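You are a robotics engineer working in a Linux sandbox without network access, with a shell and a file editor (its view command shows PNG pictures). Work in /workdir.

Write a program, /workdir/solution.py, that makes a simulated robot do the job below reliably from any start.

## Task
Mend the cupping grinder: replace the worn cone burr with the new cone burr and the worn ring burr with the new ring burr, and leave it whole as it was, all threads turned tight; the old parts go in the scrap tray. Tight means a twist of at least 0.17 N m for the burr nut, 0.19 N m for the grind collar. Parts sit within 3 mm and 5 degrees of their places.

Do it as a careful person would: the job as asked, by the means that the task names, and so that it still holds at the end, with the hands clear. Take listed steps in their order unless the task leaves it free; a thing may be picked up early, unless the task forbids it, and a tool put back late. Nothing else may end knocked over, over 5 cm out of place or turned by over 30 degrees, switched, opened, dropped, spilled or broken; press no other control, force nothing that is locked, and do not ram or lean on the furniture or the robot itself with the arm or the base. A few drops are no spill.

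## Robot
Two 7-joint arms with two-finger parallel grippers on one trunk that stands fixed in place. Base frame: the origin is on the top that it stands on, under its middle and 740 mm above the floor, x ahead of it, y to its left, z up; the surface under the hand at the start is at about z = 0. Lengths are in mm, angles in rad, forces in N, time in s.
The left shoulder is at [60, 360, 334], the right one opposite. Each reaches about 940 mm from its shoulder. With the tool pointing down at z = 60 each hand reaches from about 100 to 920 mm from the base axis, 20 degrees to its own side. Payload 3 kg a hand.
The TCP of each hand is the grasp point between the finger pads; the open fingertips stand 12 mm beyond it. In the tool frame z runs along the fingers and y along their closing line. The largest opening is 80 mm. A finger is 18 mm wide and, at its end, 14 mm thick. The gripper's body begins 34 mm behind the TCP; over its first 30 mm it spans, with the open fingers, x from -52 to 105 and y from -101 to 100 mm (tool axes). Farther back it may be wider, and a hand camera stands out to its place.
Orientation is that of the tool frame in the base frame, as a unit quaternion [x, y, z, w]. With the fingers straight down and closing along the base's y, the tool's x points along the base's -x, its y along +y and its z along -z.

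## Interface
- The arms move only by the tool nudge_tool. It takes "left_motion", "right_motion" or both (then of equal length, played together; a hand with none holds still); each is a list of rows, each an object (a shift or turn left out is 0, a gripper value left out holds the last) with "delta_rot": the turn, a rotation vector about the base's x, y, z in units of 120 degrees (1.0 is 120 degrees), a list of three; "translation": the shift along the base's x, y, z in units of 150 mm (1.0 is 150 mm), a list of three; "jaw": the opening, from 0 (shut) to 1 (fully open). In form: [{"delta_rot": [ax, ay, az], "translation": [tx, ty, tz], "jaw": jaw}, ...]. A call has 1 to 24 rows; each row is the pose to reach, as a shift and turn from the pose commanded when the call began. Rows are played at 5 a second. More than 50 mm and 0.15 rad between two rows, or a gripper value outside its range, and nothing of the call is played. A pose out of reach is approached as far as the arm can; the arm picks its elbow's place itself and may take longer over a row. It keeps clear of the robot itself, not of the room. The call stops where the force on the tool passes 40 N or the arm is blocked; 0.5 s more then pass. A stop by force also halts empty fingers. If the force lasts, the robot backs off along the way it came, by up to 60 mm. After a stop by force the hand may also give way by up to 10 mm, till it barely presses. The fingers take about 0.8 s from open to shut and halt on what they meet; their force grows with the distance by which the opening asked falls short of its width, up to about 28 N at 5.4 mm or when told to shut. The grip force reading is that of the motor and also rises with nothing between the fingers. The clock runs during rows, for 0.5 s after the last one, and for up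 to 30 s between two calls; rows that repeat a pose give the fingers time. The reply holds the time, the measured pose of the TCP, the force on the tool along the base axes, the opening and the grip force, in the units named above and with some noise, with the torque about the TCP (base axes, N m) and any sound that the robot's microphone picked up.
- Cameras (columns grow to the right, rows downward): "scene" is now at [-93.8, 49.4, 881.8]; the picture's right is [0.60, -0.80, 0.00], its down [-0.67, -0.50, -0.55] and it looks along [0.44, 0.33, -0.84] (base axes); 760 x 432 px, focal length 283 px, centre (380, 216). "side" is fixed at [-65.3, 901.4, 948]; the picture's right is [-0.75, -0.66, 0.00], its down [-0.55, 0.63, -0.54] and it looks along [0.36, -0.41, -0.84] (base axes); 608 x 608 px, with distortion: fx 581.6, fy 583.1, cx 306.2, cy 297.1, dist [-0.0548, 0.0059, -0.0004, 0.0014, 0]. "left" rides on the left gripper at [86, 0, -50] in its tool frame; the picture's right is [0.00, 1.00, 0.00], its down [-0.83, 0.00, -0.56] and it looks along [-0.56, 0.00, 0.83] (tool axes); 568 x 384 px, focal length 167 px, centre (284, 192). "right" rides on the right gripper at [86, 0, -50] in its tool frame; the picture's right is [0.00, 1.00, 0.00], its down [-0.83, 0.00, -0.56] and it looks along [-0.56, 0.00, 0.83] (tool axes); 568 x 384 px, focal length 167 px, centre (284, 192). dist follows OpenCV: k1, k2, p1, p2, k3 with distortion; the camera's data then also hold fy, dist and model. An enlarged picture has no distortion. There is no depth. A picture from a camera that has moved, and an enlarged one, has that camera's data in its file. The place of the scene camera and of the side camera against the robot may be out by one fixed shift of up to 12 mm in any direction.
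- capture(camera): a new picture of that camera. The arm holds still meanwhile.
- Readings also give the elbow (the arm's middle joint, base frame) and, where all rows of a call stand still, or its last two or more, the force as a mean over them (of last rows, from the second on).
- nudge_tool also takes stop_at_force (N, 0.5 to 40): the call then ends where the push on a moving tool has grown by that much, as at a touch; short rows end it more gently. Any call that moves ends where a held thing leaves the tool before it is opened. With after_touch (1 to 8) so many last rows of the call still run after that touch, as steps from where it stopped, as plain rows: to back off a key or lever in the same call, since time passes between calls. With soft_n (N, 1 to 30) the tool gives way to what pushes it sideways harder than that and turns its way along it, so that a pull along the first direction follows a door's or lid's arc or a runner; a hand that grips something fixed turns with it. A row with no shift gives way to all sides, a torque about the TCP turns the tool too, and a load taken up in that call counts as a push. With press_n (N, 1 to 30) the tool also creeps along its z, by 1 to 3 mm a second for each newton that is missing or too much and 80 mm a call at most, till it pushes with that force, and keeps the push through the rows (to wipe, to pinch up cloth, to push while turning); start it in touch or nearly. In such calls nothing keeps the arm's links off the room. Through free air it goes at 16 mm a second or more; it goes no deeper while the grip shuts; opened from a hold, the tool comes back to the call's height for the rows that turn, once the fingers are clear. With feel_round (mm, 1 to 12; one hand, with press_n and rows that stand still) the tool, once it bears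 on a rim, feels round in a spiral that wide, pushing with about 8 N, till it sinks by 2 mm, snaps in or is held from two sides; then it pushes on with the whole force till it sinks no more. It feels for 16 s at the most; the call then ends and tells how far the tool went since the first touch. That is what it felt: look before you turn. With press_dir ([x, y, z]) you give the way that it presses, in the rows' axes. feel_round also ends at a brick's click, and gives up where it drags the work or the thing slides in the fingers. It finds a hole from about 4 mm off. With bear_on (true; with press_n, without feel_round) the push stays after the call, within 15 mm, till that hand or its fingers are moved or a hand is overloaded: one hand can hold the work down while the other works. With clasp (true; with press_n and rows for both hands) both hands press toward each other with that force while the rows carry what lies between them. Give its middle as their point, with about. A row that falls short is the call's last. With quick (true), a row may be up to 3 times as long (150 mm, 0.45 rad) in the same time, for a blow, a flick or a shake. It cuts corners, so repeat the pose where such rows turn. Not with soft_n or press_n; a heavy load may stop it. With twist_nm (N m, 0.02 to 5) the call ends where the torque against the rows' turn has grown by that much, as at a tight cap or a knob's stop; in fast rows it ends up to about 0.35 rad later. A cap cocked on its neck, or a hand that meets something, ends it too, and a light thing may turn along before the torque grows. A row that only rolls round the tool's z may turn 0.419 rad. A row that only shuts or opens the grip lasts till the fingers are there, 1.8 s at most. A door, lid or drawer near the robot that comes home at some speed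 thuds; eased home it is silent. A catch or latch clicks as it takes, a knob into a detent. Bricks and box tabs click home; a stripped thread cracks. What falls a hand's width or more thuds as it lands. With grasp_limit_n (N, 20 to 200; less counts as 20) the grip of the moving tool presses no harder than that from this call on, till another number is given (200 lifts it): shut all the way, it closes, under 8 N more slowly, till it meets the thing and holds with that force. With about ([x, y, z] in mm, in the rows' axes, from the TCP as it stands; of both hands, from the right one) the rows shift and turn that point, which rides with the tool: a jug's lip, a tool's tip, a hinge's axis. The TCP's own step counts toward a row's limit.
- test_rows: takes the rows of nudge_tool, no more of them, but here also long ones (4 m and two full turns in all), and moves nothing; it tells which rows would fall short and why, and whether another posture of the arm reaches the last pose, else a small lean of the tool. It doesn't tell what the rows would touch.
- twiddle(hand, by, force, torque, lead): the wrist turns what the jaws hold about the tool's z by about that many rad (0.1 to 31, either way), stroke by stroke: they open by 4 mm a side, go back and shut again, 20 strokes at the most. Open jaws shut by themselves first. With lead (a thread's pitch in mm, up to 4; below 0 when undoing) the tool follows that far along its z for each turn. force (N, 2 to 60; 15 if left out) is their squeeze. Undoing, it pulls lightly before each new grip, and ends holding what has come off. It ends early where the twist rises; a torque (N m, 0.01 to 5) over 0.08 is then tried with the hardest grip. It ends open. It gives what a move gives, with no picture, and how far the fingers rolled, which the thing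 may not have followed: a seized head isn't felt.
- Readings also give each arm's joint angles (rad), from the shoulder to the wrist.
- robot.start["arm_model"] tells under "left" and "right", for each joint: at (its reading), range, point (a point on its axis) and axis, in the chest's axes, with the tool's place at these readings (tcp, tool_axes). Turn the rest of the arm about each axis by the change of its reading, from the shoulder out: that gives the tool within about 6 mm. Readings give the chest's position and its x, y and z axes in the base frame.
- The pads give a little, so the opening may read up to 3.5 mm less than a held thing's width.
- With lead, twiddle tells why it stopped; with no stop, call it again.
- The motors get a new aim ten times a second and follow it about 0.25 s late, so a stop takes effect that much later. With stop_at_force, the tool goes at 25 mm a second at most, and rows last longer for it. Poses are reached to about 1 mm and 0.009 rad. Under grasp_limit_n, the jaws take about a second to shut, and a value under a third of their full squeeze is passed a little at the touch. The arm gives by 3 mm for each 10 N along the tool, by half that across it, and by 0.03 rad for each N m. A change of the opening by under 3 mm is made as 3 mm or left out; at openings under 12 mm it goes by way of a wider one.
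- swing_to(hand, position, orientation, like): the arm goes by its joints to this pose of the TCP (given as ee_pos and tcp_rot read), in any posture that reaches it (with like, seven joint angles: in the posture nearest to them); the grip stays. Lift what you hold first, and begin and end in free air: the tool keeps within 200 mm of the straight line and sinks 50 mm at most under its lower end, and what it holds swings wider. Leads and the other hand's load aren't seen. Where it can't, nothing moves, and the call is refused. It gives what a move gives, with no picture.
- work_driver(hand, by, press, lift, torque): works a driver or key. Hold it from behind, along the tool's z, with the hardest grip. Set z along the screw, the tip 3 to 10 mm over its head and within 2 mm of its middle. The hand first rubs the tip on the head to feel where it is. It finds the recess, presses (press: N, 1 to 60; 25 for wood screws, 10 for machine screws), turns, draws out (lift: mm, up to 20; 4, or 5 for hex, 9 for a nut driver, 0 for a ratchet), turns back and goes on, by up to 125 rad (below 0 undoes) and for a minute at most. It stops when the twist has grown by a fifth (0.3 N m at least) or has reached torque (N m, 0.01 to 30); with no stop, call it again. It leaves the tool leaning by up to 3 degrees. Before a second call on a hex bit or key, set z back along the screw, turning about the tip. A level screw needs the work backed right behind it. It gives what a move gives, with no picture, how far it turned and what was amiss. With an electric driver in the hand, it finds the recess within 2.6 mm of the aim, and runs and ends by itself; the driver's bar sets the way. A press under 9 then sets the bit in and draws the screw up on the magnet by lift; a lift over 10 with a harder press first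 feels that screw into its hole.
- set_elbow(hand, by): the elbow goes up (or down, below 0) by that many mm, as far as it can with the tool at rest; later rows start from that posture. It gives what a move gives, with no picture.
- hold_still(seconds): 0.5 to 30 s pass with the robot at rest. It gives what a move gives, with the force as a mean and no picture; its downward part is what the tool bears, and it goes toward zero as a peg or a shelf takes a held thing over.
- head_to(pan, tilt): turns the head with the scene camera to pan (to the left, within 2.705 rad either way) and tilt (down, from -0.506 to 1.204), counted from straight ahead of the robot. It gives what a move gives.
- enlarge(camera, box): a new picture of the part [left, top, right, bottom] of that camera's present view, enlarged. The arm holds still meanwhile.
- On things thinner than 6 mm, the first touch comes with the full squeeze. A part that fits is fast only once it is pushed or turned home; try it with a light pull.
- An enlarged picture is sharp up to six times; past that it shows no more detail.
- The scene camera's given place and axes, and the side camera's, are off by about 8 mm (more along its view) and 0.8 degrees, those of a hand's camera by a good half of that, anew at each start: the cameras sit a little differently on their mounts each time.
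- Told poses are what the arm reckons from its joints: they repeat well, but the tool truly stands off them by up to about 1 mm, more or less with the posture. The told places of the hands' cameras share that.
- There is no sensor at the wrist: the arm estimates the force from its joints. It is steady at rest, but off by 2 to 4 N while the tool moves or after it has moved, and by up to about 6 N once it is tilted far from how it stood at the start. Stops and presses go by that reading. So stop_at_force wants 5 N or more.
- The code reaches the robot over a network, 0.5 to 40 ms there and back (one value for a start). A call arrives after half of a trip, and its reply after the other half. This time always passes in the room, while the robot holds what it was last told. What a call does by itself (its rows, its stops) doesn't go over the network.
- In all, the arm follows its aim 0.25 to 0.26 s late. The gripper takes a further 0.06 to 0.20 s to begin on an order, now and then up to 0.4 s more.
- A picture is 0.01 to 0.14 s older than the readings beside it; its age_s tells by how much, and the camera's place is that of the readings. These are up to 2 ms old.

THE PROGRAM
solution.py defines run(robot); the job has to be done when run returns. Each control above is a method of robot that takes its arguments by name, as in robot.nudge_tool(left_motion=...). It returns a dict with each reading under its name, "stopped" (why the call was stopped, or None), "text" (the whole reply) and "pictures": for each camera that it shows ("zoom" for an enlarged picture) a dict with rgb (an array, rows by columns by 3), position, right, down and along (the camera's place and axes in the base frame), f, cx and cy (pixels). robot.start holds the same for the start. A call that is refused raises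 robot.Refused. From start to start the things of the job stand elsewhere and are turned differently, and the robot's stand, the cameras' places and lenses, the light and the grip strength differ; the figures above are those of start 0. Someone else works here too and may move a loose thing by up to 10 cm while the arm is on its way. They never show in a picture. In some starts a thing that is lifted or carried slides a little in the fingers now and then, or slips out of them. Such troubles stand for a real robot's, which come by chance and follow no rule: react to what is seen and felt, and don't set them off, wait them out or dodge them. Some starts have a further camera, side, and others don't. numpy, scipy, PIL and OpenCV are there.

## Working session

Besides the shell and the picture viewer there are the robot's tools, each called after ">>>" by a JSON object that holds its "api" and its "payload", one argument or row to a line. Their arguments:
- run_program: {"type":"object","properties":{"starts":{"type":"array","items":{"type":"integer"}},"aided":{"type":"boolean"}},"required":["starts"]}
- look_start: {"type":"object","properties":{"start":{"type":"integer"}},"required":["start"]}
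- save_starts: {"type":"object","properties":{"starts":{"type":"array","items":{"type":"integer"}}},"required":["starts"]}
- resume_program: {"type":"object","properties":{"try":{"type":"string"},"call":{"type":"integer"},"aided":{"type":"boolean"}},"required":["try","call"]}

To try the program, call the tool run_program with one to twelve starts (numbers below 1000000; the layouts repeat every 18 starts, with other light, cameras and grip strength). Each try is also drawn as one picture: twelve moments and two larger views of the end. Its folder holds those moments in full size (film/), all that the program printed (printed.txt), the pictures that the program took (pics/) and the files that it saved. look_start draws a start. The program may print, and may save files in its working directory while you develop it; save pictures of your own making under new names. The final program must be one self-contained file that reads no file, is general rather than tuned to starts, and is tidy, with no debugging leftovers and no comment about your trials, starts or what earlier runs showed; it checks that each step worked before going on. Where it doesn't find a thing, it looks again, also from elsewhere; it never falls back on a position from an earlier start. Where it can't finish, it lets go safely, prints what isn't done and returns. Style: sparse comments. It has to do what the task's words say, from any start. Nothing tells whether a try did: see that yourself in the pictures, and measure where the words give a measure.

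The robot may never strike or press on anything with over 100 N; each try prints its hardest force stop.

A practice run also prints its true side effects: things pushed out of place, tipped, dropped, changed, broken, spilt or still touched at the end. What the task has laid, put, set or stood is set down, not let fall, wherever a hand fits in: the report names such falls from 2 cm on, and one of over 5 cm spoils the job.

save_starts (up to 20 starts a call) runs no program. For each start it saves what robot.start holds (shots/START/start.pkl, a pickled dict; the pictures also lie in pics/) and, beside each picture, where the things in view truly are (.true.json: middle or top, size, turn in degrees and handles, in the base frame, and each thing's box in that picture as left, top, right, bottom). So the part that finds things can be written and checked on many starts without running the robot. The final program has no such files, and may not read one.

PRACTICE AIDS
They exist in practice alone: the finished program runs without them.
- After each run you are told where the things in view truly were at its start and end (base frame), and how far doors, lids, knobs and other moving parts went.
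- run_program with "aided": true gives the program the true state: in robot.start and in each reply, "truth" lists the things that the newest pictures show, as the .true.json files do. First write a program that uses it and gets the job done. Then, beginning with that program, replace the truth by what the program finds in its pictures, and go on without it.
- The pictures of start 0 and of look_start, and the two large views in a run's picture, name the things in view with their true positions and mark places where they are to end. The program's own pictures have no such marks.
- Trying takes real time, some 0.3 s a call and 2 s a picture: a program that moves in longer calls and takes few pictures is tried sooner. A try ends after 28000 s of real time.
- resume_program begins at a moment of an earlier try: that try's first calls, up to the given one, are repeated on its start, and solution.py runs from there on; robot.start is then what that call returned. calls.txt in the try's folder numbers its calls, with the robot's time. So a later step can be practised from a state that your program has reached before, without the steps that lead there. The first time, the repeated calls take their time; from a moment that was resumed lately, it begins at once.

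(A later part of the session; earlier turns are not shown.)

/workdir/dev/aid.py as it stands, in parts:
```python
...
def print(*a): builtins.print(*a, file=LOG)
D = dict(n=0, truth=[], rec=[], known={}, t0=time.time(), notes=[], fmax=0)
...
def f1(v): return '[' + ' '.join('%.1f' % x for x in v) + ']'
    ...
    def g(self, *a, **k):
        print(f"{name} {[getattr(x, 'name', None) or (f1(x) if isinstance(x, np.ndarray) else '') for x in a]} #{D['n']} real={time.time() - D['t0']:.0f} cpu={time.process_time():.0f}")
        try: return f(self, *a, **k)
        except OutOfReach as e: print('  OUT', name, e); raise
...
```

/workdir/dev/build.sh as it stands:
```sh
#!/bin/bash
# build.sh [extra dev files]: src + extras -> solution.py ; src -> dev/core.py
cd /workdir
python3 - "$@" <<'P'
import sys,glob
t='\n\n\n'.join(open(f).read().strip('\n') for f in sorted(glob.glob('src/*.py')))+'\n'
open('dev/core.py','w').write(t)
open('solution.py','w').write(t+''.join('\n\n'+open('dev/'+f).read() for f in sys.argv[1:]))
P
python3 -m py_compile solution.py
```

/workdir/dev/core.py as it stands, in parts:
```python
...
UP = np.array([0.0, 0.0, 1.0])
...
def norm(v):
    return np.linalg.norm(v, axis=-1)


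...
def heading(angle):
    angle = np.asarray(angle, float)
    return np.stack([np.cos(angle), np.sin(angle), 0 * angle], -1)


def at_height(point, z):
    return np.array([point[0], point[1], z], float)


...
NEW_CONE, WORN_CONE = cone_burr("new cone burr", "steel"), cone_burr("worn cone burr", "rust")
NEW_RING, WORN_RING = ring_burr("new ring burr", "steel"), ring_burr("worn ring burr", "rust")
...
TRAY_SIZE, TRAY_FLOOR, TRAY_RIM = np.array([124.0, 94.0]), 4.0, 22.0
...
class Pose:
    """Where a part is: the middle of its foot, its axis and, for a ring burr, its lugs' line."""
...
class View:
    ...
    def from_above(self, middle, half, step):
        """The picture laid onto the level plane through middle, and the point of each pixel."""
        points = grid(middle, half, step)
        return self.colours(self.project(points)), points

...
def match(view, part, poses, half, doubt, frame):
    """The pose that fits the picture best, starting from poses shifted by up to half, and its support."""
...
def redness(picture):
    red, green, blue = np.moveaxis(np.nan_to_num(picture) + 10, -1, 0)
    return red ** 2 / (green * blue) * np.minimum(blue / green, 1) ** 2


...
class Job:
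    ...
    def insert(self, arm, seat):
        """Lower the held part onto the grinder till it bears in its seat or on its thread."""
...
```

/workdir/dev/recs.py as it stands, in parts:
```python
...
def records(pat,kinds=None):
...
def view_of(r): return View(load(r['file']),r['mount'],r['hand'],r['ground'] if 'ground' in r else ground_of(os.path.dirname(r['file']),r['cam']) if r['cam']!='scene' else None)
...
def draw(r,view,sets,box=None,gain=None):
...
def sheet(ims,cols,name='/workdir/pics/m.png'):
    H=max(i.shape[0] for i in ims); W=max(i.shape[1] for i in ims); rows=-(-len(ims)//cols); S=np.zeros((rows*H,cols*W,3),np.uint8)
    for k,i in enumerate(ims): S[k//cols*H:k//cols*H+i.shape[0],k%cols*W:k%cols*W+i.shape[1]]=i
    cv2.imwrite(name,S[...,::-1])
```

```bash
cd /workdir && cat > dev/t_tray2.py <<'P'
import sys; sys.path.insert(0,'/workdir/dev')
from recs import *
out=[]
for pat in ('03[1-5]_*','028_*','026_*'):
  for r in records(pat,('tray',)):
    t=next((t for t in r['truth'] if t['name']=='scrap tray'),None)
    if t is None or r['half']>300: continue
    v=view_of(r); step=1.5
    picture, points = v.from_above(at_height(r['near'], TRAY_RIM), r['half'], step)
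    red = redness(picture); base=np.percentile(red,25)
    tr=Pose(np.array(t.get('top') or t['centre'],float),UP,heading(np.radians(t['yaw'])))
    loc=abs((points-tr.foot)@tr.frame)[...,:2]
    inside=(loc<TRAY_SIZE/2-3).all(-1); outside=(loc>TRAY_SIZE/2+25).any(-1)&(loc<TRAY_SIZE/2+60).all(-1)
    mask = cv2.morphologyEx(np.uint8(red > 2.2 * base), cv2.MORPH_CLOSE, np.ones((5, 5)))
    ex=None
    for contour in cv2.findContours(mask, cv2.RETR_EXTERNAL, cv2.CHAIN_APPROX_NONE)[0]:
        middle, sides, angle = cv2.minAreaRect(np.float32(points[contour[:, 0, 1], contour[:, 0, 0], :2]))
        if norm(np.array(middle)-tr.foot[:2])<30 and max(sides)>60: ex=(*(np.sort(sides)[::-1]-TRAY_SIZE),cv2.contourArea(contour)*step**2/TRAY_SIZE.prod())
    out.append((np.percentile(red[inside],30)/base,np.percentile(red[outside],95)/base,*(ex or (np.nan,)*3),r['run'],r['n']))
A=np.array([o[:5] for o in out]); print(len(A)); print(np.nanpercentile(A,[0,1,5,50,95,99,100],axis=0))
for k,sg in ((0,1),(2,1),(3,1),(4,1),(2,-1),(3,-1)): print(k,sg,[(round(float(o[k]),2),o[5],o[6]) for o in sorted(out,key=lambda o:sg*np.nan_to_num(o[k],nan=-99*sg))[:4]])
P
OMP_NUM_THREADS=1 timeout 570 python3 dev/t_tray2.py
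```

```text
340
[[  1.38   1.03 -12.1    3.5    0.56]
 [  1.42   1.03  -1.88   4.25   0.62]
 [  1.46   1.04   4.05   4.62   0.67]
 [  3.01   1.12   5.09   5.4    1.02]
 [  4.24   1.59   9.96   7.92   1.07]
 [  4.57   1.76  11.21   9.04   1.08]
 [  4.76   1.8   12.87   9.56   1.09]]
0 1 [(1.38, '032_start126', 256), (1.39, '035_start173', 247), (1.41, '031_start106', 257), (1.41, '034_start162', 253)]
2 1 [(-12.1, '033_start154', 291), (-6.17, '026_start63', 234), (-5.49, '032_start126', 256), (-2.56, '032_start128', 245)]
3 1 [(3.5, '032_start135', 147), (3.94, '026_start59', 133), (4.18, '033_start152', 234), (4.24, '026_start59', 140)]
4 1 [(0.56, '034_start162', 253), (0.58, '035_start180', 259), (0.59, '032_start144', 307), (0.62, '028_start72', 266)]
2 -1 [(12.87, '026_start62', 230), (12.04, '033_start152', 234), (11.62, '033_start152', 140), (11.21, '026_start62', 237)]
3 -1 [(9.56, '028_start85', 469), (9.26, '028_start85', 326), (9.24, '028_start85', 296), (9.06, '028_start85', 396)]
```

```bash
cd /workdir && grep -c "tray None" runs/03[1-5]*/log.txt | awk -F: '{print $2}' | sort -n | uniq -c | tr '\n' ';'; echo; cat > dev/t_tray3.py <<'P'
import sys; sys.path.insert(0,'/workdir/dev')
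from recs import *
ims=[]
for run,n in (('032_start126',256),('035_start173',247),('034_start162',253),('033_start154',291),('035_start180',259),('028_start72',266)):
    for r in records(run,('tray',)):
        if r['n']==n: ims.append(draw(r,view_of(r),[],gain=1.0))
sheet(ims,3,'/tmp/trays.png')
P
OMP_NUM_THREADS=1 python3 dev/t_tray3.py; grep -A8 "V256 tray" runs/032_start126/log.txt | cut -c1-150
```

```text
      6 0;      1 1;      6 2;      5 3;      5 4;      4 5;      7 6;      9 7;      9 8;      3 9;      3 10;      2 11;
  V256 tray None ([320.0, 207.0, 4.0], 107.0)
search ['', '[320.3 205.9 0.0]'] #256 real=654 cpu=50
  #256 REFUSED l [328.7 176.6 79.3]->[485.6 53.3 273.0] q=[0.17 0.38 0.55 2.42 2.68 -0.44 -0.20]->[0.34 -0.12 0.30 2.50 1.36 0.37 -1.57] worn cone bur
  #257 t=407 l swing e=[-0.0 -0.3 0.7] dq=0.05 q=[0.30 0.12 0.38 2.47 1.98 -0.04 -0.83] p=[474.1 126.7 161.1] yaw=0.43 tilt=0.55 F=[2.8 -0.3 1.4] Tz=-
  #257 REFUSED l [474.1 126.7 161.1]->[485.6 53.3 273.0] q=[0.30 0.12 0.38 2.47 1.98 -0.04 -0.83]->[0.34 -0.12 0.30 2.50 1.36 0.37 -1.57] worn cone bu
  #258 t=408 l swing e=[-0.2 -0.5 0.5] dq=0.02 q=[0.30 0.00 0.36 2.48 1.67 0.17 -1.20] p=[495.4 84.8 220.5] yaw=-0.38 tilt=0.69 F=[2.3 -0.6 1.1] Tz=-0
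  #259 t=409 l swing e=[0.1 -0.0 0.7] dq=0.05 q=[0.30 -0.13 0.35 2.50 1.37 0.37 -1.57] p=[485.7 53.3 273.7] yaw=-1.04 tilt=0.74 F=[2.1 0.2 1.1] Tz=-0.
  #260 t=413 l swing e=[0.5 0.2 0.0] dq=0.02 q=[0.50 -0.62 0.08 2.59 0.04 1.17 -2.94] p=[358.5 162.8 360.0] yaw=2.80 tilt=0.00 F=[-0.7 -1.5 -0.2] Tz=0
  V261 tray ('[317.5 207.9 0.0]', 106) ([320.0, 207.0, 4.0], 107.0)
```

View /tmp/trays.png

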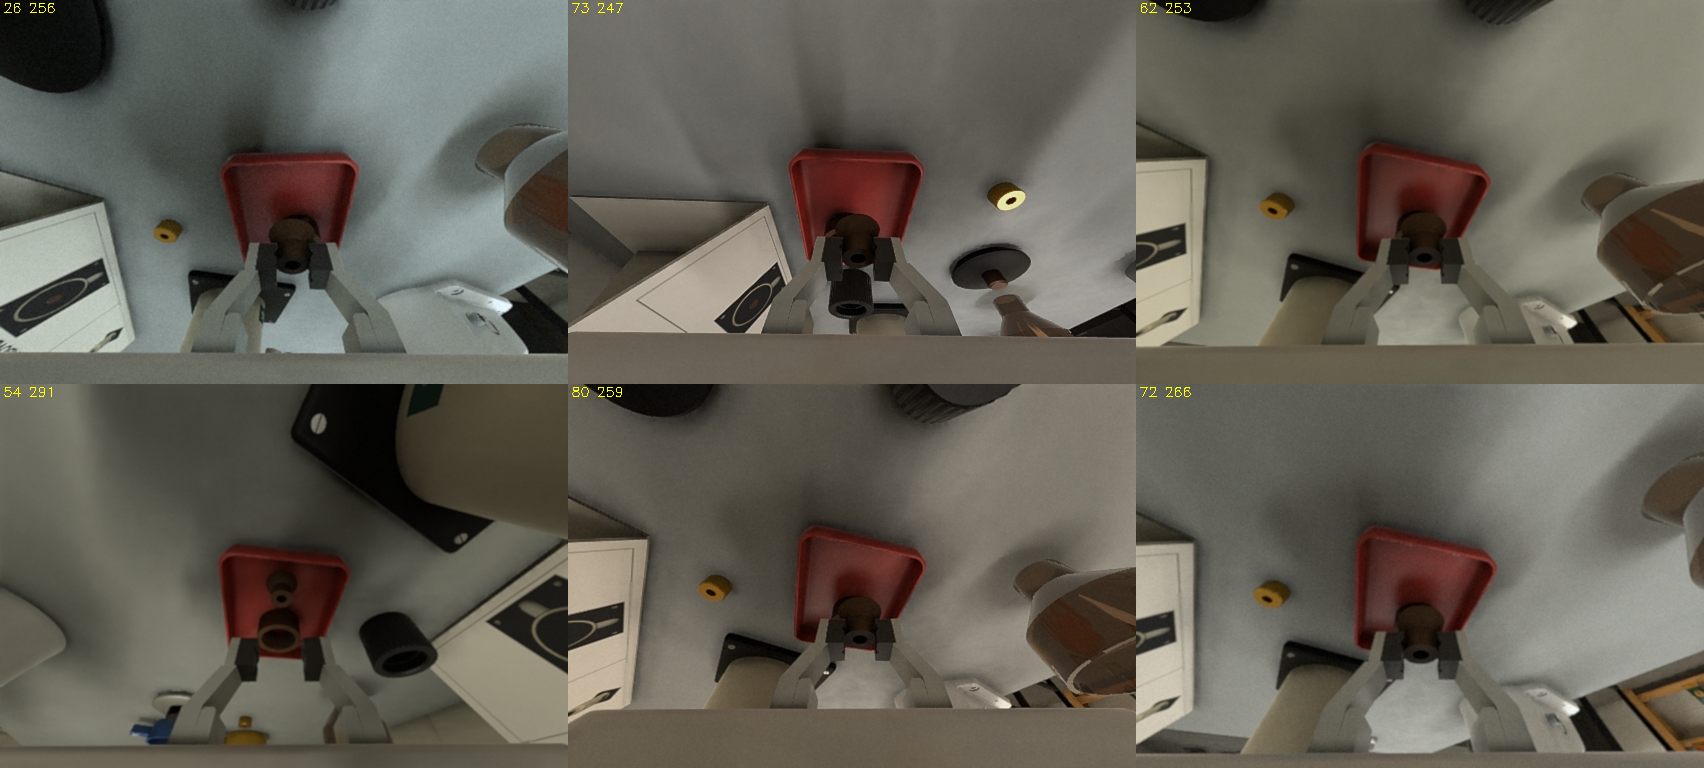

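```bash
cd /workdir && cat > dev/sv.py <<'P'
_survey = Job.survey
def survey(self):
    _survey(self); self.steps.clear(); r = self.room; K = D['known']
    e = [norm((r.poses[p].foot - K[p.name]['centre'])[:2]) for p in (NEW_CONE, NEW_RING)] + [norm((r.axis - K['hopper lid']['centre'])[:2]), norm((r.tray.foot - K['scrap tray']['top'])[:2]) if 'top' in K['scrap tray'] else norm((r.tray.foot - K['scrap tray']['centre'])[:2])]
    builtins.print('ERR', f1(e), 'leaflet', r.leaflet is not None, 'mounts', [a.mount is not None for a in r.arms], 'clutter', len(r.clutter.data), end=' ')
Job.survey = survey
P
dev/build.sh aid.py sv.py
```

```text
(no output)
```

>>> {"api": "run_program", "payload": {
  "starts": [185,300001,300002,300003,300004,300005,300006,300007,300008,300009,300010,300011],
  "aided": true
}}

```text
start 185: the program ran to its end; ended at 99 s after 63 calls; force stops 0; side effects: none; picture: runs/037_start185/film.png
truly, at the start (base frame, mm): new cone burr middle [280.0, 305.0, 11.0], turned -77.0 degrees; new ring burr middle [167.0, 455.0, 11.0], turned -27.0 degrees; bean hopper middle [356.0, 100.0, 196.0], turned -90.0 degrees; hopper lid middle [356.0, 100.0, 245.0], turned -90.0 degrees; grind collar middle [356.0, 100.0, 144.0], turned -90.0 degrees; scrap tray top [392.0, -239.0, 4.0], turned -64.0 degrees; grinder leaflet middle [598.0, 169.0, 133.0], turned -87.0 degrees
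truly, at the end (base frame, mm): new cone burr middle [280.0, 305.0, 11.0], turned -77.0 degrees; new ring burr middle [167.0, 455.0, 11.0], turned -27.0 degrees; bean hopper middle [356.0, 100.0, 196.0], turned -90.0 degrees; hopper lid middle [356.0, 100.0, 245.0], turned -90.0 degrees; grind collar middle [356.0, 100.0, 144.0], turned -90.0 degrees; scrap tray top [392.0, -239.0, 4.0], turned -64.0 degrees
ERR [1.7 0.9 0.8 3.0] leaflet True mounts [True, True] clutter 1007 FINISHED 63 calls, real 141

start 300001: the program ran to its end; ended at 85 s after 51 calls; force stops 0; side effects: none; picture: runs/037_start300001/film.png
truly, at the start (base frame, mm): new cone burr middle [304.0, 398.0, 11.0], turned 86.0 degrees; new ring burr middle [72.0, 114.0, 11.0], turned -14.0 degrees; bean hopper middle [256.0, 50.0, 196.0], turned -90.0 degrees; hopper lid middle [256.0, 50.0, 245.0], turned -90.0 degrees; grind collar middle [256.0, 50.0, 144.0], turned -90.0 degrees; scrap tray top [137.0, -220.0, 4.0], turned -63.0 degrees; grinder leaflet middle [444.0, 40.0, 133.0], turned -87.0 degrees
truly, at the end (base frame, mm): new cone burr middle [304.0, 398.0, 11.0], turned 86.0 degrees; new ring burr middle [72.0, 114.0, 11.0], turned -14.0 degrees; bean hopper middle [256.0, 50.0, 196.0], turned -90.0 degrees; hopper lid middle [256.0, 50.0, 245.0], turned -90.0 degrees; grind collar middle [256.0, 50.0, 144.0], turned -90.0 degrees; scrap tray top [137.0, -220.0, 4.0], turned -63.0 degrees
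ERR [1.5 2.7 1.1 2.8] leaflet True mounts [True, True] clutter 1270 FINISHED 51 calls, real 121

start 300002: the program ran to its end; ended at 84 s after 56 calls; force stops 0; side effects: none; picture: runs/037_start300002/film.png
truly, at the start (base frame, mm): new cone burr middle [319.0, 269.0, 11.0], turned -146.0 degrees; new ring burr middle [256.0, 200.0, 11.0], turned 100.0 degrees; bean hopper middle [356.0, 50.0, 196.0], turned -90.0 degrees; hopper lid middle [356.0, 50.0, 245.0], turned -90.0 degrees; grind collar middle [356.0, 50.0, 144.0], turned -90.0 degrees; scrap tray top [356.0, -227.0, 4.0], turned -53.0 degrees; grinder leaflet middle [584.0, -42.0, 133.0], turned -93.0 degrees
truly, at the end (base frame, mm): new cone burr middle [319.0, 269.0, 11.0], turned -146.0 degrees; new ring burr middle [256.0, 200.0, 11.0], turned 100.0 degrees; bean hopper middle [356.0, 50.0, 196.0], turned -90.0 degrees; hopper lid middle [356.0, 50.0, 245.0], turned -90.0 degrees; grind collar middle [356.0, 50.0, 144.0], turned -90.0 degrees; scrap tray top [356.0, -227.0, 4.0], turned -53.0 degrees
ERR [1.6 2.1 1.3 0.6] leaflet True mounts [True, True] clutter 929 FINISHED 56 calls, real 122

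start 300003: the program ran to its end; ended at 94 s after 57 calls; force stops 0; side effects: none; picture: runs/037_start300003/film.png
truly, at the start (base frame, mm): new cone burr middle [238.0, 259.0, 11.0], turned 115.0 degrees; new ring burr middle [215.0, 436.0, 11.0], turned 36.0 degrees; bean hopper middle [356.0, 100.0, 196.0], turned -90.0 degrees; hopper lid middle [356.0, 100.0, 245.0], turned -90.0 degrees; grind collar middle [356.0, 100.0, 144.0], turned -90.0 degrees; scrap tray top [288.0, -199.0, 4.0], turned -98.0 degrees; grinder leaflet middle [587.0, -20.0, 133.0], turned -94.0 degrees
truly, at the end (base frame, mm): new cone burr middle [238.0, 259.0, 11.0], turned 115.0 degrees; new ring burr middle [215.0, 436.0, 11.0], turned 36.0 degrees; bean hopper middle [356.0, 100.0, 196.0], turned -90.0 degrees; hopper lid middle [356.0, 100.0, 245.0], turned -90.0 degrees; grind collar middle [356.0, 100.0, 144.0], turned -90.0 degrees; scrap tray top [288.0, -199.0, 4.0], turned -98.0 degrees
ERR [1.3 1.9 0.9 4.7] leaflet True mounts [True, True] clutter 1069 FINISHED 57 calls, real 134

start 300004: the program ran to its end; ended at 116 s after 71 calls; force stops 0; side effects: none; picture: runs/037_start300004/film.png
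truly, at the start (base frame, mm): new cone burr middle [49.0, 661.0, 11.0], turned -1.0 degrees; new ring burr middle [374.0, 550.0, 11.0], turned -20.0 degrees; bean hopper middle [306.0, 350.0, 196.0], turned -90.0 degrees; hopper lid middle [306.0, 350.0, 245.0], turned -90.0 degrees; grind collar middle [306.0, 350.0, 144.0], turned -90.0 degrees; scrap tray top [249.0, 144.0, 4.0], turned -101.0 degrees; grinder leaflet middle [512.0, 256.0, 133.0], turned -99.0 degrees
truly, at the end (base frame, mm): new cone burr middle [49.0, 661.0, 11.0], turned -1.0 degrees; new ring burr middle [374.0, 550.0, 11.0], turned -20.0 degrees; bean hopper middle [306.0, 350.0, 196.0], turned -90.0 degrees; hopper lid middle [306.0, 350.0, 245.0], turned -90.0 degrees; grind collar middle [306.0, 350.0, 144.0], turned -90.0 degrees; scrap tray top [249.0, 144.0, 4.0], turned -101.0 degrees
ERR [2.4 0.5 1.0 1.1] leaflet True mounts [True, True] clutter 2634 FINISHED 71 calls, real 152

start 300005: the program ran to its end; ended at 90 s after 58 calls; force stops 0; side effects: none; picture: runs/037_start300005/film.png
truly, at the start (base frame, mm): new cone burr middle [96.0, 157.0, 11.0], turned 14.0 degrees; new ring burr middle [251.0, 315.0, 11.0], turned -56.0 degrees; bean hopper middle [306.0, 150.0, 196.0], turned -90.0 degrees; hopper lid middle [306.0, 150.0, 245.0], turned -90.0 degrees; grind collar middle [306.0, 150.0, 144.0], turned -90.0 degrees; scrap tray top [247.0, -153.0, 4.0], turned -111.0 degrees; grinder leaflet middle [534.0, 79.0, 133.0], turned -106.0 degrees
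truly, at the end (base frame, mm): new cone burr middle [96.0, 157.0, 11.0], turned 14.0 degrees; new ring burr middle [251.0, 315.0, 11.0], turned -56.0 degrees; bean hopper middle [306.0, 150.0, 196.0], turned -90.0 degrees; hopper lid middle [306.0, 150.0, 245.0], turned -90.0 degrees; grind collar middle [306.0, 150.0, 144.0], turned -90.0 degrees; scrap tray top [247.0, -153.0, 4.0], turned -111.0 degrees
ERR [0.4 0.8 0.7 2.9] leaflet True mounts [True, True] clutter 1401 FINISHED 58 calls, real 127

start 300006: the program ran to its end; ended at 104 s after 89 calls; force stops 0; side effects: none; picture: runs/037_start300006/film.png
truly, at the start (base frame, mm): new cone burr middle [181.0, 697.0, 11.0], turned -49.0 degrees; new ring burr middle [368.0, 563.0, 11.0], turned 19.0 degrees; bean hopper middle [356.0, 400.0, 196.0], turned -90.0 degrees; hopper lid middle [356.0, 400.0, 245.0], turned -90.0 degrees; grind collar middle [356.0, 400.0, 144.0], turned -90.0 degrees; scrap tray top [320.0, 207.0, 4.0], turned -73.0 degrees; grinder leaflet middle [616.0, 430.0, 133.0], turned -98.0 degrees
truly, at the end (base frame, mm): new cone burr middle [181.0, 697.0, 11.0], turned -49.0 degrees; new ring burr middle [368.0, 563.0, 11.0], turned 19.0 degrees; bean hopper middle [356.0, 400.0, 196.0], turned -90.0 degrees; hopper lid middle [356.0, 400.0, 245.0], turned -90.0 degrees; grind collar middle [356.0, 400.0, 144.0], turned -90.0 degrees; scrap tray top [320.0, 207.0, 4.0], turned -73.0 degrees
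ERR [0.8 1.0 0.7 3.8] leaflet True mounts [True, True] clutter 2572 FINISHED 89 calls, real 170

start 300007: the program ran to its end; ended at 89 s after 56 calls; force stops 0; side effects: none; picture: runs/037_start300007/film.png
truly, at the start (base frame, mm): new cone burr middle [297.0, 242.0, 11.0], turned 117.0 degrees; new ring burr middle [221.0, 179.0, 11.0], turned -25.0 degrees; bean hopper middle [306.0, 50.0, 196.0], turned -90.0 degrees; hopper lid middle [306.0, 50.0, 245.0], turned -90.0 degrees; grind collar middle [306.0, 50.0, 144.0], turned -90.0 degrees; scrap tray top [237.0, -217.0, 4.0], turned -59.0 degrees; grinder leaflet middle [522.0, 153.0, 133.0], turned -100.0 degrees
truly, at the end (base frame, mm): new cone burr middle [297.0, 242.0, 11.0], turned 117.0 degrees; new ring burr middle [221.0, 179.0, 11.0], turned -25.0 degrees; bean hopper middle [306.0, 50.0, 196.0], turned -90.0 degrees; hopper lid middle [306.0, 50.0, 245.0], turned -90.0 degrees; grind collar middle [306.0, 50.0, 144.0], turned -90.0 degrees; scrap tray top [237.0, -217.0, 4.0], turned -59.0 degrees
ERR [0.2 2.3 0.4 5.4] leaflet True mounts [True, True] clutter 973 FINISHED 56 calls, real 124

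start 300008: the program ran to its end; ended at 90 s after 59 calls; force stops 0; side effects: none; picture: runs/037_start300008/film.png
truly, at the start (base frame, mm): new cone burr middle [221.0, 166.0, 11.0], turned 61.0 degrees; new ring burr middle [195.0, 332.0, 11.0], turned 26.0 degrees; bean hopper middle [306.0, 50.0, 196.0], turned -90.0 degrees; hopper lid middle [306.0, 50.0, 245.0], turned -90.0 degrees; grind collar middle [306.0, 50.0, 144.0], turned -90.0 degrees; scrap tray top [295.0, -187.0, 4.0], turned -93.0 degrees; grinder leaflet middle [496.0, -48.0, 133.0], turned -94.0 degrees
truly, at the end (base frame, mm): new cone burr middle [221.0, 166.0, 11.0], turned 61.0 degrees; new ring burr middle [195.0, 332.0, 11.0], turned 26.0 degrees; bean hopper middle [306.0, 50.0, 196.0], turned -90.0 degrees; hopper lid middle [306.0, 50.0, 245.0], turned -90.0 degrees; grind collar middle [306.0, 50.0, 144.0], turned -90.0 degrees; scrap tray top [295.0, -187.0, 4.0], turned -93.0 degrees
ERR [2.7 0.9 1.0 8.2] leaflet True mounts [True, True] clutter 1154 FINISHED 59 calls, real 133

start 300009: the program ran to its end; ended at 84 s after 51 calls; force stops 0; side effects: none; picture: runs/037_start300009/film.png
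truly, at the start (base frame, mm): new cone burr middle [124.0, 158.0, 11.0], turned -179.0 degrees; new ring burr middle [264.0, 195.0, 11.0], turned -73.0 degrees; bean hopper middle [306.0, 50.0, 196.0], turned -90.0 degrees; hopper lid middle [306.0, 50.0, 245.0], turned -90.0 degrees; grind collar middle [306.0, 50.0, 144.0], turned -90.0 degrees; scrap tray top [292.0, -187.0, 4.0], turned -109.0 degrees; grinder leaflet middle [484.0, 136.0, 133.0], turned -85.0 degrees
truly, at the end (base frame, mm): new cone burr middle [124.0, 158.0, 11.0], turned -179.0 degrees; new ring burr middle [264.0, 195.0, 11.0], turned -73.0 degrees; bean hopper middle [306.0, 50.0, 196.0], turned -90.0 degrees; hopper lid middle [306.0, 50.0, 245.0], turned -90.0 degrees; grind collar middle [306.0, 50.0, 144.0], turned -90.0 degrees; scrap tray top [292.0, -187.0, 4.0], turned -109.0 degrees
ERR [2.0 1.2 0.4 6.3] leaflet True mounts [True, True] clutter 1222 FINISHED 51 calls, real 122

start 300010: the program ran to its end; ended at 84 s after 53 calls; force stops 0; side effects: none; picture: runs/037_start300010/film.png
truly, at the start (base frame, mm): new cone burr middle [454.0, 126.0, 11.0], turned -130.0 degrees; new ring burr middle [311.0, 246.0, 11.0], turned 123.0 degrees; bean hopper middle [356.0, 100.0, 196.0], turned -90.0 degrees; hopper lid middle [356.0, 100.0, 245.0], turned -90.0 degrees; grind collar middle [356.0, 100.0, 144.0], turned -90.0 degrees; scrap tray top [342.0, -199.0, 4.0], turned -114.0 degrees; grinder leaflet middle [622.0, 138.0, 133.0], turned -97.0 degrees
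truly, at the end (base frame, mm): new cone burr middle [454.0, 126.0, 11.0], turned -130.0 degrees; new ring burr middle [311.0, 246.0, 11.0], turned 123.0 degrees; bean hopper middle [356.0, 100.0, 196.0], turned -90.0 degrees; hopper lid middle [356.0, 100.0, 245.0], turned -90.0 degrees; grind collar middle [356.0, 100.0, 144.0], turned -90.0 degrees; scrap tray top [342.0, -199.0, 4.0], turned -114.0 degrees
ERR [0.7 0.9 0.4 3.8] leaflet True mounts [True, True] clutter 1030 FINISHED 53 calls, real 119

start 300011: the program ran to its end; ended at 88 s after 56 calls; force stops 0; side effects: none; picture: runs/037_start300011/film.png
truly, at the start (base frame, mm): new cone burr middle [280.0, 305.0, 11.0], turned -77.0 degrees; new ring burr middle [167.0, 455.0, 11.0], turned -27.0 degrees; bean hopper middle [356.0, 100.0, 196.0], turned -90.0 degrees; hopper lid middle [356.0, 100.0, 245.0], turned -90.0 degrees; grind collar middle [356.0, 100.0, 144.0], turned -90.0 degrees; scrap tray top [392.0, -239.0, 4.0], turned -64.0 degrees; grinder leaflet middle [598.0, 169.0, 133.0], turned -87.0 degrees
truly, at the end (base frame, mm): new cone burr middle [280.0, 305.0, 11.0], turned -77.0 degrees; new ring burr middle [167.0, 455.0, 11.0], turned -27.0 degrees; bean hopper middle [356.0, 100.0, 196.0], turned -90.0 degrees; hopper lid middle [356.0, 100.0, 245.0], turned -90.0 degrees; grind collar middle [356.0, 100.0, 144.0], turned -90.0 degrees; scrap tray top [392.0, -239.0, 4.0], turned -64.0 degrees
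ERR [1.0 1.4 0.8 2.5] leaflet True mounts [True, True] clutter 1058 FINISHED 56 calls, real 124
```

```bash
cd /workdir && dev/build.sh aid.py
```

```text
(no output)
```

>>> {"api": "run_program", "payload": {
  "starts": [185,400013,400014,400015,400016,400017,400018,400019,400020,400021,400022,400023],
  "aided": true
}}

```text
start 185: the program ran to its end; ended at 833 s after 549 calls; force stops 0; side effects: none; picture: runs/038_start185/film.png
truly, at the start (base frame, mm): new cone burr middle [280.0, 305.0, 11.0], turned -77.0 degrees; new ring burr middle [167.0, 455.0, 11.0], turned -27.0 degrees; bean hopper middle [356.0, 100.0, 196.0], turned -90.0 degrees; hopper lid middle [356.0, 100.0, 245.0], turned -90.0 degrees; grind collar middle [356.0, 100.0, 144.0], turned -90.0 degrees; scrap tray top [392.0, -239.0, 4.0], turned -64.0 degrees; grinder leaflet middle [598.0, 169.0, 133.0], turned -87.0 degrees
truly, at the end (base frame, mm): new cone burr middle [356.0, 100.0, 140.0], turned -167.0 degrees; new ring burr middle [356.0, 100.0, 140.0], turned 90.0 degrees; bean hopper middle [356.0, 99.0, 196.0], turned 165.0 degrees; hopper lid middle [356.0, 99.0, 245.0], turned -87.0 degrees; grind collar middle [356.0, 100.0, 144.0], turned 74.0 degrees; worn cone burr middle [406.0, -265.0, 15.0], turned 165.0 degrees; worn ring burr middle [386.0, -219.0, 15.0], turned -169.0 degrees; scrap tray top [392.0, -239.0, 4.0], turned -64.0 degrees
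FINISHED 547 calls, real 1330 #279 something slipped from the right hand; #279 recover burr nut

start 400013: the program ran to its end; ended at 726 s after 497 calls; force stops 0; side effects: none; picture: runs/038_start400013/film.png
truly, at the start (base frame, mm): new cone burr middle [96.0, 157.0, 11.0], turned 14.0 degrees; new ring burr middle [252.0, 314.0, 11.0], turned -56.0 degrees; bean hopper middle [306.0, 150.0, 196.0], turned -90.0 degrees; hopper lid middle [306.0, 150.0, 245.0], turned -90.0 degrees; grind collar middle [306.0, 150.0, 144.0], turned -90.0 degrees; scrap tray top [247.0, -154.0, 4.0], turned -111.0 degrees; grinder leaflet middle [534.0, 78.0, 133.0], turned -106.0 degrees
truly, at the end (base frame, mm): new cone burr middle [306.0, 150.0, 140.0], turned -91.0 degrees; new ring burr middle [306.0, 150.0, 140.0], turned -90.0 degrees; bean hopper middle [306.0, 151.0, 196.0], turned -45.0 degrees; hopper lid middle [305.0, 150.0, 245.0], turned -165.0 degrees; grind collar middle [306.0, 150.0, 144.0], turned 36.0 degrees; worn cone burr middle [256.0, -126.0, 15.0], turned -135.0 degrees; worn ring burr middle [239.0, -177.0, 15.0], turned 15.0 degrees; scrap tray top [246.0, -154.0, 4.0], turned -111.0 degrees
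FINISHED 495 calls, real 1239

start 400014: the program ran to its end; ended at 836 s after 546 calls; force stops 0; side effects: none; picture: runs/038_start400014/film.png
truly, at the start (base frame, mm): new cone burr middle [181.0, 697.0, 11.0], turned -49.0 degrees; new ring burr middle [368.0, 564.0, 11.0], turned 19.0 degrees; bean hopper middle [356.0, 400.0, 196.0], turned -90.0 degrees; hopper lid middle [356.0, 400.0, 245.0], turned -90.0 degrees; grind collar middle [356.0, 400.0, 144.0], turned -90.0 degrees; scrap tray top [320.0, 207.0, 4.0], turned -73.0 degrees; grinder leaflet middle [616.0, 431.0, 133.0], turned -98.0 degrees
truly, at the end (base frame, mm): new cone burr middle [356.0, 400.0, 140.0], turned -138.0 degrees; new ring burr middle [356.0, 400.0, 140.0], turned -90.0 degrees; bean hopper middle [356.0, 400.0, 196.0], turned -179.0 degrees; hopper lid middle [357.0, 399.0, 245.0], turned -45.0 degrees; grind collar middle [356.0, 400.0, 144.0], turned 104.0 degrees; worn cone burr middle [329.0, 178.0, 15.0], turned 135.0 degrees; worn ring burr middle [306.0, 223.0, 15.0], turned 90.0 degrees; scrap tray top [320.0, 207.0, 4.0], turned -73.0 degrees
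FINISHED 541 calls, real 1339 #305 stopped in row 2 (left hand): it sank and bears again, or is held from two sides; the comm; #441 stopped in row 2 (left hand): it sank and bears again, or is held from two sides; the comm

start 400015: the program ran to its end; ended at 710 s after 479 calls; force stops 0; side effects: none; picture: runs/038_start400015/film.png
truly, at the start (base frame, mm): new cone burr middle [297.0, 242.0, 11.0], turned 117.0 degrees; new ring burr middle [221.0, 179.0, 11.0], turned -25.0 degrees; bean hopper middle [306.0, 50.0, 196.0], turned -90.0 degrees; hopper lid middle [306.0, 50.0, 245.0], turned -90.0 degrees; grind collar middle [306.0, 50.0, 144.0], turned -90.0 degrees; scrap tray top [237.0, -217.0, 4.0], turned -59.0 degrees; grinder leaflet middle [522.0, 153.0, 133.0], turned -100.0 degrees
truly, at the end (base frame, mm): new cone burr middle [306.0, 50.0, 140.0], turned 41.0 degrees; new ring burr middle [307.0, 50.0, 140.0], turned -90.0 degrees; bean hopper middle [307.0, 50.0, 196.0], turned -44.0 degrees; hopper lid middle [307.0, 50.0, 245.0], turned -105.0 degrees; grind collar middle [306.0, 50.0, 144.0], turned 131.0 degrees; worn cone burr middle [255.0, -243.0, 15.0], turned 90.0 degrees; worn ring burr middle [232.0, -199.0, 15.0], turned 135.0 degrees; scrap tray top [237.0, -217.0, 4.0], turned -59.0 degrees
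FINISHED 475 calls, real 1245

start 400016: the program ran to its end; ended at 766 s after 525 calls; force stops 0; side effects: none; picture: runs/038_start400016/film.png
truly, at the start (base frame, mm): new cone burr middle [221.0, 166.0, 11.0], turned 61.0 degrees; new ring burr middle [195.0, 332.0, 11.0], turned 26.0 degrees; bean hopper middle [306.0, 50.0, 196.0], turned -90.0 degrees; hopper lid middle [306.0, 50.0, 245.0], turned -90.0 degrees; grind collar middle [306.0, 50.0, 144.0], turned -90.0 degrees; scrap tray top [295.0, -187.0, 4.0], turned -93.0 degrees; grinder leaflet middle [496.0, -48.0, 133.0], turned -94.0 degrees
truly, at the end (base frame, mm): new cone burr middle [306.0, 50.0, 140.0], turned -84.0 degrees; new ring burr middle [306.0, 50.0, 140.0], turned -89.0 degrees; bean hopper middle [307.0, 50.0, 196.0], turned -90.0 degrees; hopper lid middle [306.0, 50.0, 245.0], turned -120.0 degrees; grind collar middle [306.0, 50.0, 144.0], turned 165.0 degrees; worn cone burr middle [297.0, -158.0, 15.0], turned -120.0 degrees; worn ring burr middle [287.0, -210.0, 15.0], turned 105.0 degrees; scrap tray top [295.0, -187.0, 4.0], turned -93.0 degrees
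FINISHED 519 calls, real 1238 #263 something slipped from the right hand; #263 recover new cone burr

start 400017: the program ran to its end; ended at 721 s after 493 calls; force stops 0; side effects: none; picture: runs/038_start400017/film.png
truly, at the start (base frame, mm): new cone burr middle [124.0, 158.0, 11.0], turned -179.0 degrees; new ring burr middle [264.0, 196.0, 11.0], turned -73.0 degrees; bean hopper middle [306.0, 50.0, 196.0], turned -90.0 degrees; hopper lid middle [306.0, 50.0, 245.0], turned -90.0 degrees; grind collar middle [306.0, 50.0, 144.0], turned -90.0 degrees; scrap tray top [292.0, -187.0, 4.0], turned -109.0 degrees
truly, at the end (base frame, mm): new cone burr middle [306.0, 50.0, 140.0], turned 121.0 degrees; new ring burr middle [306.0, 50.0, 140.0], turned -89.0 degrees; bean hopper middle [307.0, 50.0, 196.0], turned -90.0 degrees; hopper lid middle [307.0, 51.0, 245.0], turned -90.0 degrees; grind collar middle [306.0, 50.0, 144.0], turned -5.0 degrees; worn cone burr middle [303.0, -158.0, 15.0], turned 52.0 degrees; worn ring burr middle [286.0, -208.0, 15.0], turned -175.0 degrees; scrap tray top [292.0, -187.0, 4.0], turned -109.0 degrees
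FINISHED 488 calls, real 1201

start 400018: the program ran to its end; ended at 712 s after 471 calls; force stops 0; side effects: none; picture: runs/038_start400018/film.png
truly, at the start (base frame, mm): new cone burr middle [454.0, 126.0, 11.0], turned -130.0 degrees; new ring burr middle [311.0, 246.0, 11.0], turned 123.0 degrees; bean hopper middle [356.0, 100.0, 196.0], turned -90.0 degrees; hopper lid middle [356.0, 100.0, 245.0], turned -90.0 degrees; grind collar middle [356.0, 100.0, 144.0], turned -90.0 degrees; scrap tray top [342.0, -199.0, 4.0], turned -114.0 degrees; grinder leaflet middle [622.0, 138.0, 133.0], turned -97.0 degrees
truly, at the end (base frame, mm): new cone burr middle [356.0, 100.0, 140.0], turned -131.0 degrees; new ring burr middle [355.0, 100.0, 140.0], turned 90.0 degrees; bean hopper middle [357.0, 100.0, 196.0], turned -104.0 degrees; hopper lid middle [357.0, 99.0, 245.0], turned 165.0 degrees; grind collar middle [356.0, 100.0, 144.0], turned 130.0 degrees; worn cone burr middle [332.0, -227.0, 15.0], turned 120.0 degrees; worn ring burr middle [351.0, -182.0, 15.0], turned -120.0 degrees; scrap tray top [342.0, -199.0, 4.0], turned -114.0 degrees
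FINISHED 471 calls, real 1170

start 400019: the program ran to its end; ended at 818 s after 530 calls; force stops 0; side effects: none; picture: runs/038_start400019/film.png
truly, at the start (base frame, mm): new cone burr middle [280.0, 305.0, 11.0], turned -77.0 degrees; new ring burr middle [167.0, 455.0, 11.0], turned -27.0 degrees; bean hopper middle [356.0, 100.0, 196.0], turned -90.0 degrees; hopper lid middle [356.0, 100.0, 245.0], turned -90.0 degrees; grind collar middle [356.0, 100.0, 144.0], turned -90.0 degrees; scrap tray top [392.0, -239.0, 4.0], turned -64.0 degrees; grinder leaflet middle [598.0, 169.0, 133.0], turned -87.0 degrees
truly, at the end (base frame, mm): new cone burr middle [356.0, 100.0, 140.0], turned -137.0 degrees; new ring burr middle [357.0, 100.0, 140.0], turned 91.0 degrees; bean hopper middle [356.0, 100.0, 196.0], turned 163.0 degrees; hopper lid middle [355.0, 100.0, 245.0], turned -105.0 degrees; grind collar middle [356.0, 100.0, 144.0], turned 162.0 degrees; worn cone burr middle [404.0, -264.0, 15.0], turned 165.0 degrees; worn ring burr middle [387.0, -217.0, 15.0], turned -165.0 degrees; scrap tray top [392.0, -239.0, 4.0], turned -64.0 degrees
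FINISHED 528 calls, real 1379

start 400020: the program ran to its end; ended at 738 s after 497 calls; force stops 0; side effects: none; picture: runs/038_start400020/film.png
truly, at the start (base frame, mm): new cone burr middle [250.0, 151.0, 11.0], turned -173.0 degrees; new ring burr middle [405.0, 106.0, 11.0], turned -103.0 degrees; bean hopper middle [356.0, 0.0, 196.0], turned -90.0 degrees; hopper lid middle [356.0, 0.0, 245.0], turned -90.0 degrees; grind collar middle [356.0, 0.0, 144.0], turned -90.0 degrees; scrap tray top [219.0, -202.0, 4.0], turned -69.0 degrees; grinder leaflet middle [586.0, 26.0, 133.0], turned -97.0 degrees
truly, at the end (base frame, mm): new cone burr middle [356.0, 0.0, 140.0], turned 21.0 degrees; new ring burr middle [357.0, 0.0, 140.0], turned -90.0 degrees; bean hopper middle [357.0, 0.0, 196.0], turned -86.0 degrees; hopper lid middle [356.0, 0.0, 245.0], turned -105.0 degrees; grind collar middle [356.0, 0.0, 144.0], turned 32.0 degrees; worn cone burr middle [230.0, -232.0, 15.0], turned 180.0 degrees; worn ring burr middle [209.0, -183.0, 15.0], turned -90.0 degrees; scrap tray top [219.0, -202.0, 4.0], turned -69.0 degrees
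FINISHED 495 calls, real 1205 #273 something slipped from the left hand; #273 recover burr nut

start 400021: the program ran to its end; ended at 826 s after 541 calls; force stops 0; side effects: none; picture: runs/038_start400021/film.png
truly, at the start (base frame, mm): new cone burr middle [353.0, 357.0, 11.0], turned -109.0 degrees; new ring burr middle [371.0, 287.0, 11.0], turned 148.0 degrees; bean hopper middle [356.0, 100.0, 196.0], turned -90.0 degrees; hopper lid middle [356.0, 100.0, 245.0], turned -90.0 degrees; grind collar middle [356.0, 100.0, 144.0], turned -90.0 degrees; scrap tray top [219.0, -216.0, 4.0], turned -93.0 degrees
truly, at the end (base frame, mm): new cone burr middle [356.0, 100.0, 140.0], turned -34.0 degrees; new ring burr middle [356.0, 100.0, 140.0], turned 91.0 degrees; bean hopper middle [357.0, 100.0, 196.0], turned 78.0 degrees; hopper lid middle [357.0, 101.0, 245.0], turned -120.0 degrees; grind collar middle [356.0, 100.0, 144.0], turned 167.0 degrees; worn cone burr middle [216.0, -246.0, 15.0], turned 137.0 degrees; worn ring burr middle [227.0, -188.0, 15.0], turned -64.0 degrees; scrap tray top [219.0, -215.0, 4.0], turned -93.0 degrees
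FINISHED 538 calls, real 1396 #235 something slipped from the left hand; #235 recover worn cone burr

start 400022: the program ran to its end; ended at 908 s after 601 calls; force stops 0; side effects: none; picture: runs/038_start400022/film.png
truly, at the start (base frame, mm): new cone burr middle [303.0, 245.0, 11.0], turned 163.0 degrees; new ring burr middle [204.0, 256.0, 11.0], turned 71.0 degrees; bean hopper middle [306.0, 50.0, 196.0], turned -90.0 degrees; hopper lid middle [306.0, 50.0, 245.0], turned -90.0 degrees; grind collar middle [306.0, 50.0, 144.0], turned -90.0 degrees; scrap tray top [191.0, -250.0, 4.0], turned -124.0 degrees; grinder leaflet middle [508.0, -74.0, 133.0], turned -81.0 degrees
truly, at the end (base frame, mm): new cone burr middle [306.0, 50.0, 140.0], turned 45.0 degrees; new ring burr middle [307.0, 50.0, 140.0], turned 90.0 degrees; bean hopper middle [306.0, 50.0, 196.0], turned -44.0 degrees; hopper lid middle [306.0, 51.0, 245.0], turned -135.0 degrees; grind collar middle [306.0, 50.0, 144.0], turned 70.0 degrees; worn cone burr middle [173.0, -276.0, 15.0], turned 30.0 degrees; worn ring burr middle [199.0, -231.0, 15.0], turned -135.0 degrees; scrap tray top [191.0, -250.0, 4.0], turned -124.0 degrees
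FINISHED 595 calls, real 1494 #264 something slipped from the right hand; #264 recover new cone burr; #469 something slipped from the right hand; #469 recover new ring burr

start 400023: the program ran to its end; ended at 720 s after 491 calls; force stops 0; side effects: none; picture: runs/038_start400023/film.png
truly, at the start (base frame, mm): new cone burr middle [235.0, 125.0, 11.0], turned -164.0 degrees; new ring burr middle [402.0, 293.0, 11.0], turned -27.0 degrees; bean hopper middle [356.0, 0.0, 196.0], turned -90.0 degrees; hopper lid middle [356.0, 0.0, 245.0], turned -90.0 degrees; grind collar middle [356.0, 0.0, 144.0], turned -90.0 degrees; scrap tray top [284.0, -196.0, 4.0], turned -91.0 degrees; grinder leaflet middle [579.0, -66.0, 133.0], turned -85.0 degrees
truly, at the end (base frame, mm): new cone burr middle [356.0, 0.0, 140.0], turned 1.0 degrees; new ring burr middle [356.0, 0.0, 140.0], turned -90.0 degrees; bean hopper middle [357.0, 0.0, 196.0], turned -90.0 degrees; hopper lid middle [356.0, 1.0, 245.0], turned -90.0 degrees; grind collar middle [356.0, 0.0, 144.0], turned 49.0 degrees; worn cone burr middle [282.0, -227.0, 15.0], turned -135.0 degrees; worn ring burr middle [275.0, -173.0, 15.0], turned -120.0 degrees; scrap tray top [284.0, -196.0, 4.0], turned -91.0 degrees
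FINISHED 489 calls, real 1131
```

```bash
cd /workdir && cat > dev/chk.py <<'P'
import glob,re,sys,numpy as np
for f in sorted(glob.glob(f'/workdir/runs/{sys.argv[1]}_start*/log.txt')):
    mode=None; tw=[]; prev=None; nut=None; op=[]; rounds=[]
    for l in open(f):
        m=re.match(r"(\w+) \[(.*?)\] #",l)
        if m: mode=m[1]
        m=re.match(r"\s+V\d+ burr nut n=1 .*truth=(.*?) yaw=\S+ tilt=(\S+)",l)
        if m: nut=m[1],m[2]
        m=re.match(r"\s+#(\d+) t=\d+ \w n(\d+) d=\[(.*?)\] rz=(\S+)( jaw=\d+)?.* p=\[(.*?)\].*F=\[(.*?)\] Tz=(\S+) o=(\S+) g=(\d+)",l)
        if m:
            if mode=='tighten_collar' and m[5] and m[5]!=' jaw=0' and prev: tw.append(round(float(prev[8])-float(m[8]),2))
            if mode=='tighten_nut':
                if m[4]=='-0.13': op.append(float(m[9]))
                elif op: rounds.append(round(float(np.ptp(op)),1)); op=[]
            prev=m
    print(f.split('/')[3][4:],'nut',nut,'spread',rounds,'collar',tw[-3:-1])
P
python3 dev/chk.py 038
```

```text
start185 nut ('[356.0 100.0 158.0]', '0') spread [0.0, 0.4, 0.4, 0.4] collar [0.59, 0.46]
start400013 nut ('[306.0 150.0 158.0]', '0') spread [0.0, 0.4, 0.4, 0.5] collar [0.29, 0.74]
start400014 nut ('[356.0 400.0 158.0]', '0') spread [0.3, 0.5, 0.5, 0.5] collar [0.58, 1.01]
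start400015 nut ('[306.0 50.0 158.0]', '0') spread [0.0, 0.2, 0.2, 0.2] collar [0.3, 0.9]
start400016 nut ('[306.0 50.0 158.0]', '0') spread [0.2, 0.4, 0.4, 0.4] collar [0.72, 0.39]
start400017 nut ('[306.0 50.0 158.0]', '0') spread [0.0, 0.3, 0.3, 0.3] collar [0.28, 1.37]
start400018 nut ('[356.0 100.0 158.0]', '0') spread [0.0, 0.4, 0.4, 0.4] collar [0.35, 0.92]
start400019 nut ('[356.0 100.0 158.0]', '0') spread [0.0, 0.3, 0.3, 0.6] collar [0.34, 0.49]
start400020 nut ('[356.0 0.0 158.0]', '0') spread [0.0, 0.4, 0.4, 0.4] collar [0.3, 0.79]
start400021 nut ('[356.0 100.0 158.0]', '0') spread [0.0, 0.3, 0.3, 0.3] collar [0.97, 0.59]
start400022 nut ('[306.0 50.0 158.0]', '0') spread [0.0, 0.3, 0.6, 0.3] collar [0.68, 0.43]
start400023 nut ('[356.0 0.0 158.0]', '0') spread [0.0, 0.3, 0.3, 0.3] collar [0.68, 0.56]
```

```bash
cd /workdir && python3 - <<'P'
import glob,re,sys,numpy as np
out=[]
for f in sorted(glob.glob('/workdir/runs/03[2-58]_start*/log.txt')):
    mode=None; tw=[]; prev=None; g=[]
    for l in open(f):
        m=re.match(r"(\w+) \[(.*?)\] #",l)
        if m: mode=m[1]
        m=re.match(r"\s+#(\d+) t=\d+ \w n(\d+) d=\[(.*?)\] rz=(\S+)( jaw=\d+)?.* p=\[(.*?)\].*F=\[(.*?)\] Tz=(\S+) o=(\S+) g=(\d+)",l)
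        if m:
            if mode=='tighten_nut':
                if m[5] and m[5]!=' jaw=0' and prev: tw.append(round(float(prev[8])-float(m[8]),2))
                if m[4]=='-0.13': g.append(int(m[10]))
            prev=m
    if tw: out.append((max(tw[-3:]),tw[-5:],np.median(g),f.split('/')[3]))
out.sort()
for o in out[:10]: print(o)
print(np.percentile([o[0] for o in out],[0,10,50,90,100]))
P
```

```text
(0.07, [0.06, -0.02, 0.0, 0.07], np.float64(33.0), '038_start400021')
(0.08, [0.14, 0.08, 0.04, 0.02], np.float64(21.0), '032_start131')
(0.09, [0.03, 0.01, -0.06, 0.09], np.float64(32.0), '032_start149')
(0.1, [-0.12, -0.15, -0.1, 0.1], np.float64(29.0), '033_start146')
(0.1, [0.06, 0.04, 0.08, 0.1], np.float64(22.0), '038_start400016')
(0.12, [0.01, -0.05, 0.08, 0.12], np.float64(44.0), '035_start182')
(0.12, [0.17, 0.01, 0.12, 0.09], np.float64(26.0), '033_start175')
(0.12, [0.24, 0.12, 0.02, 0.07], np.float64(37.0), '035_start176')
(0.12, [0.27, 0.04, 0.12, 0.08], np.float64(28.0), '034_start161')
(0.13, [-0.04, 0.13, 0.05, 0.11], np.float64(25.0), '033_start145')
[0.07  0.12  0.24  0.332 0.4  ]
```

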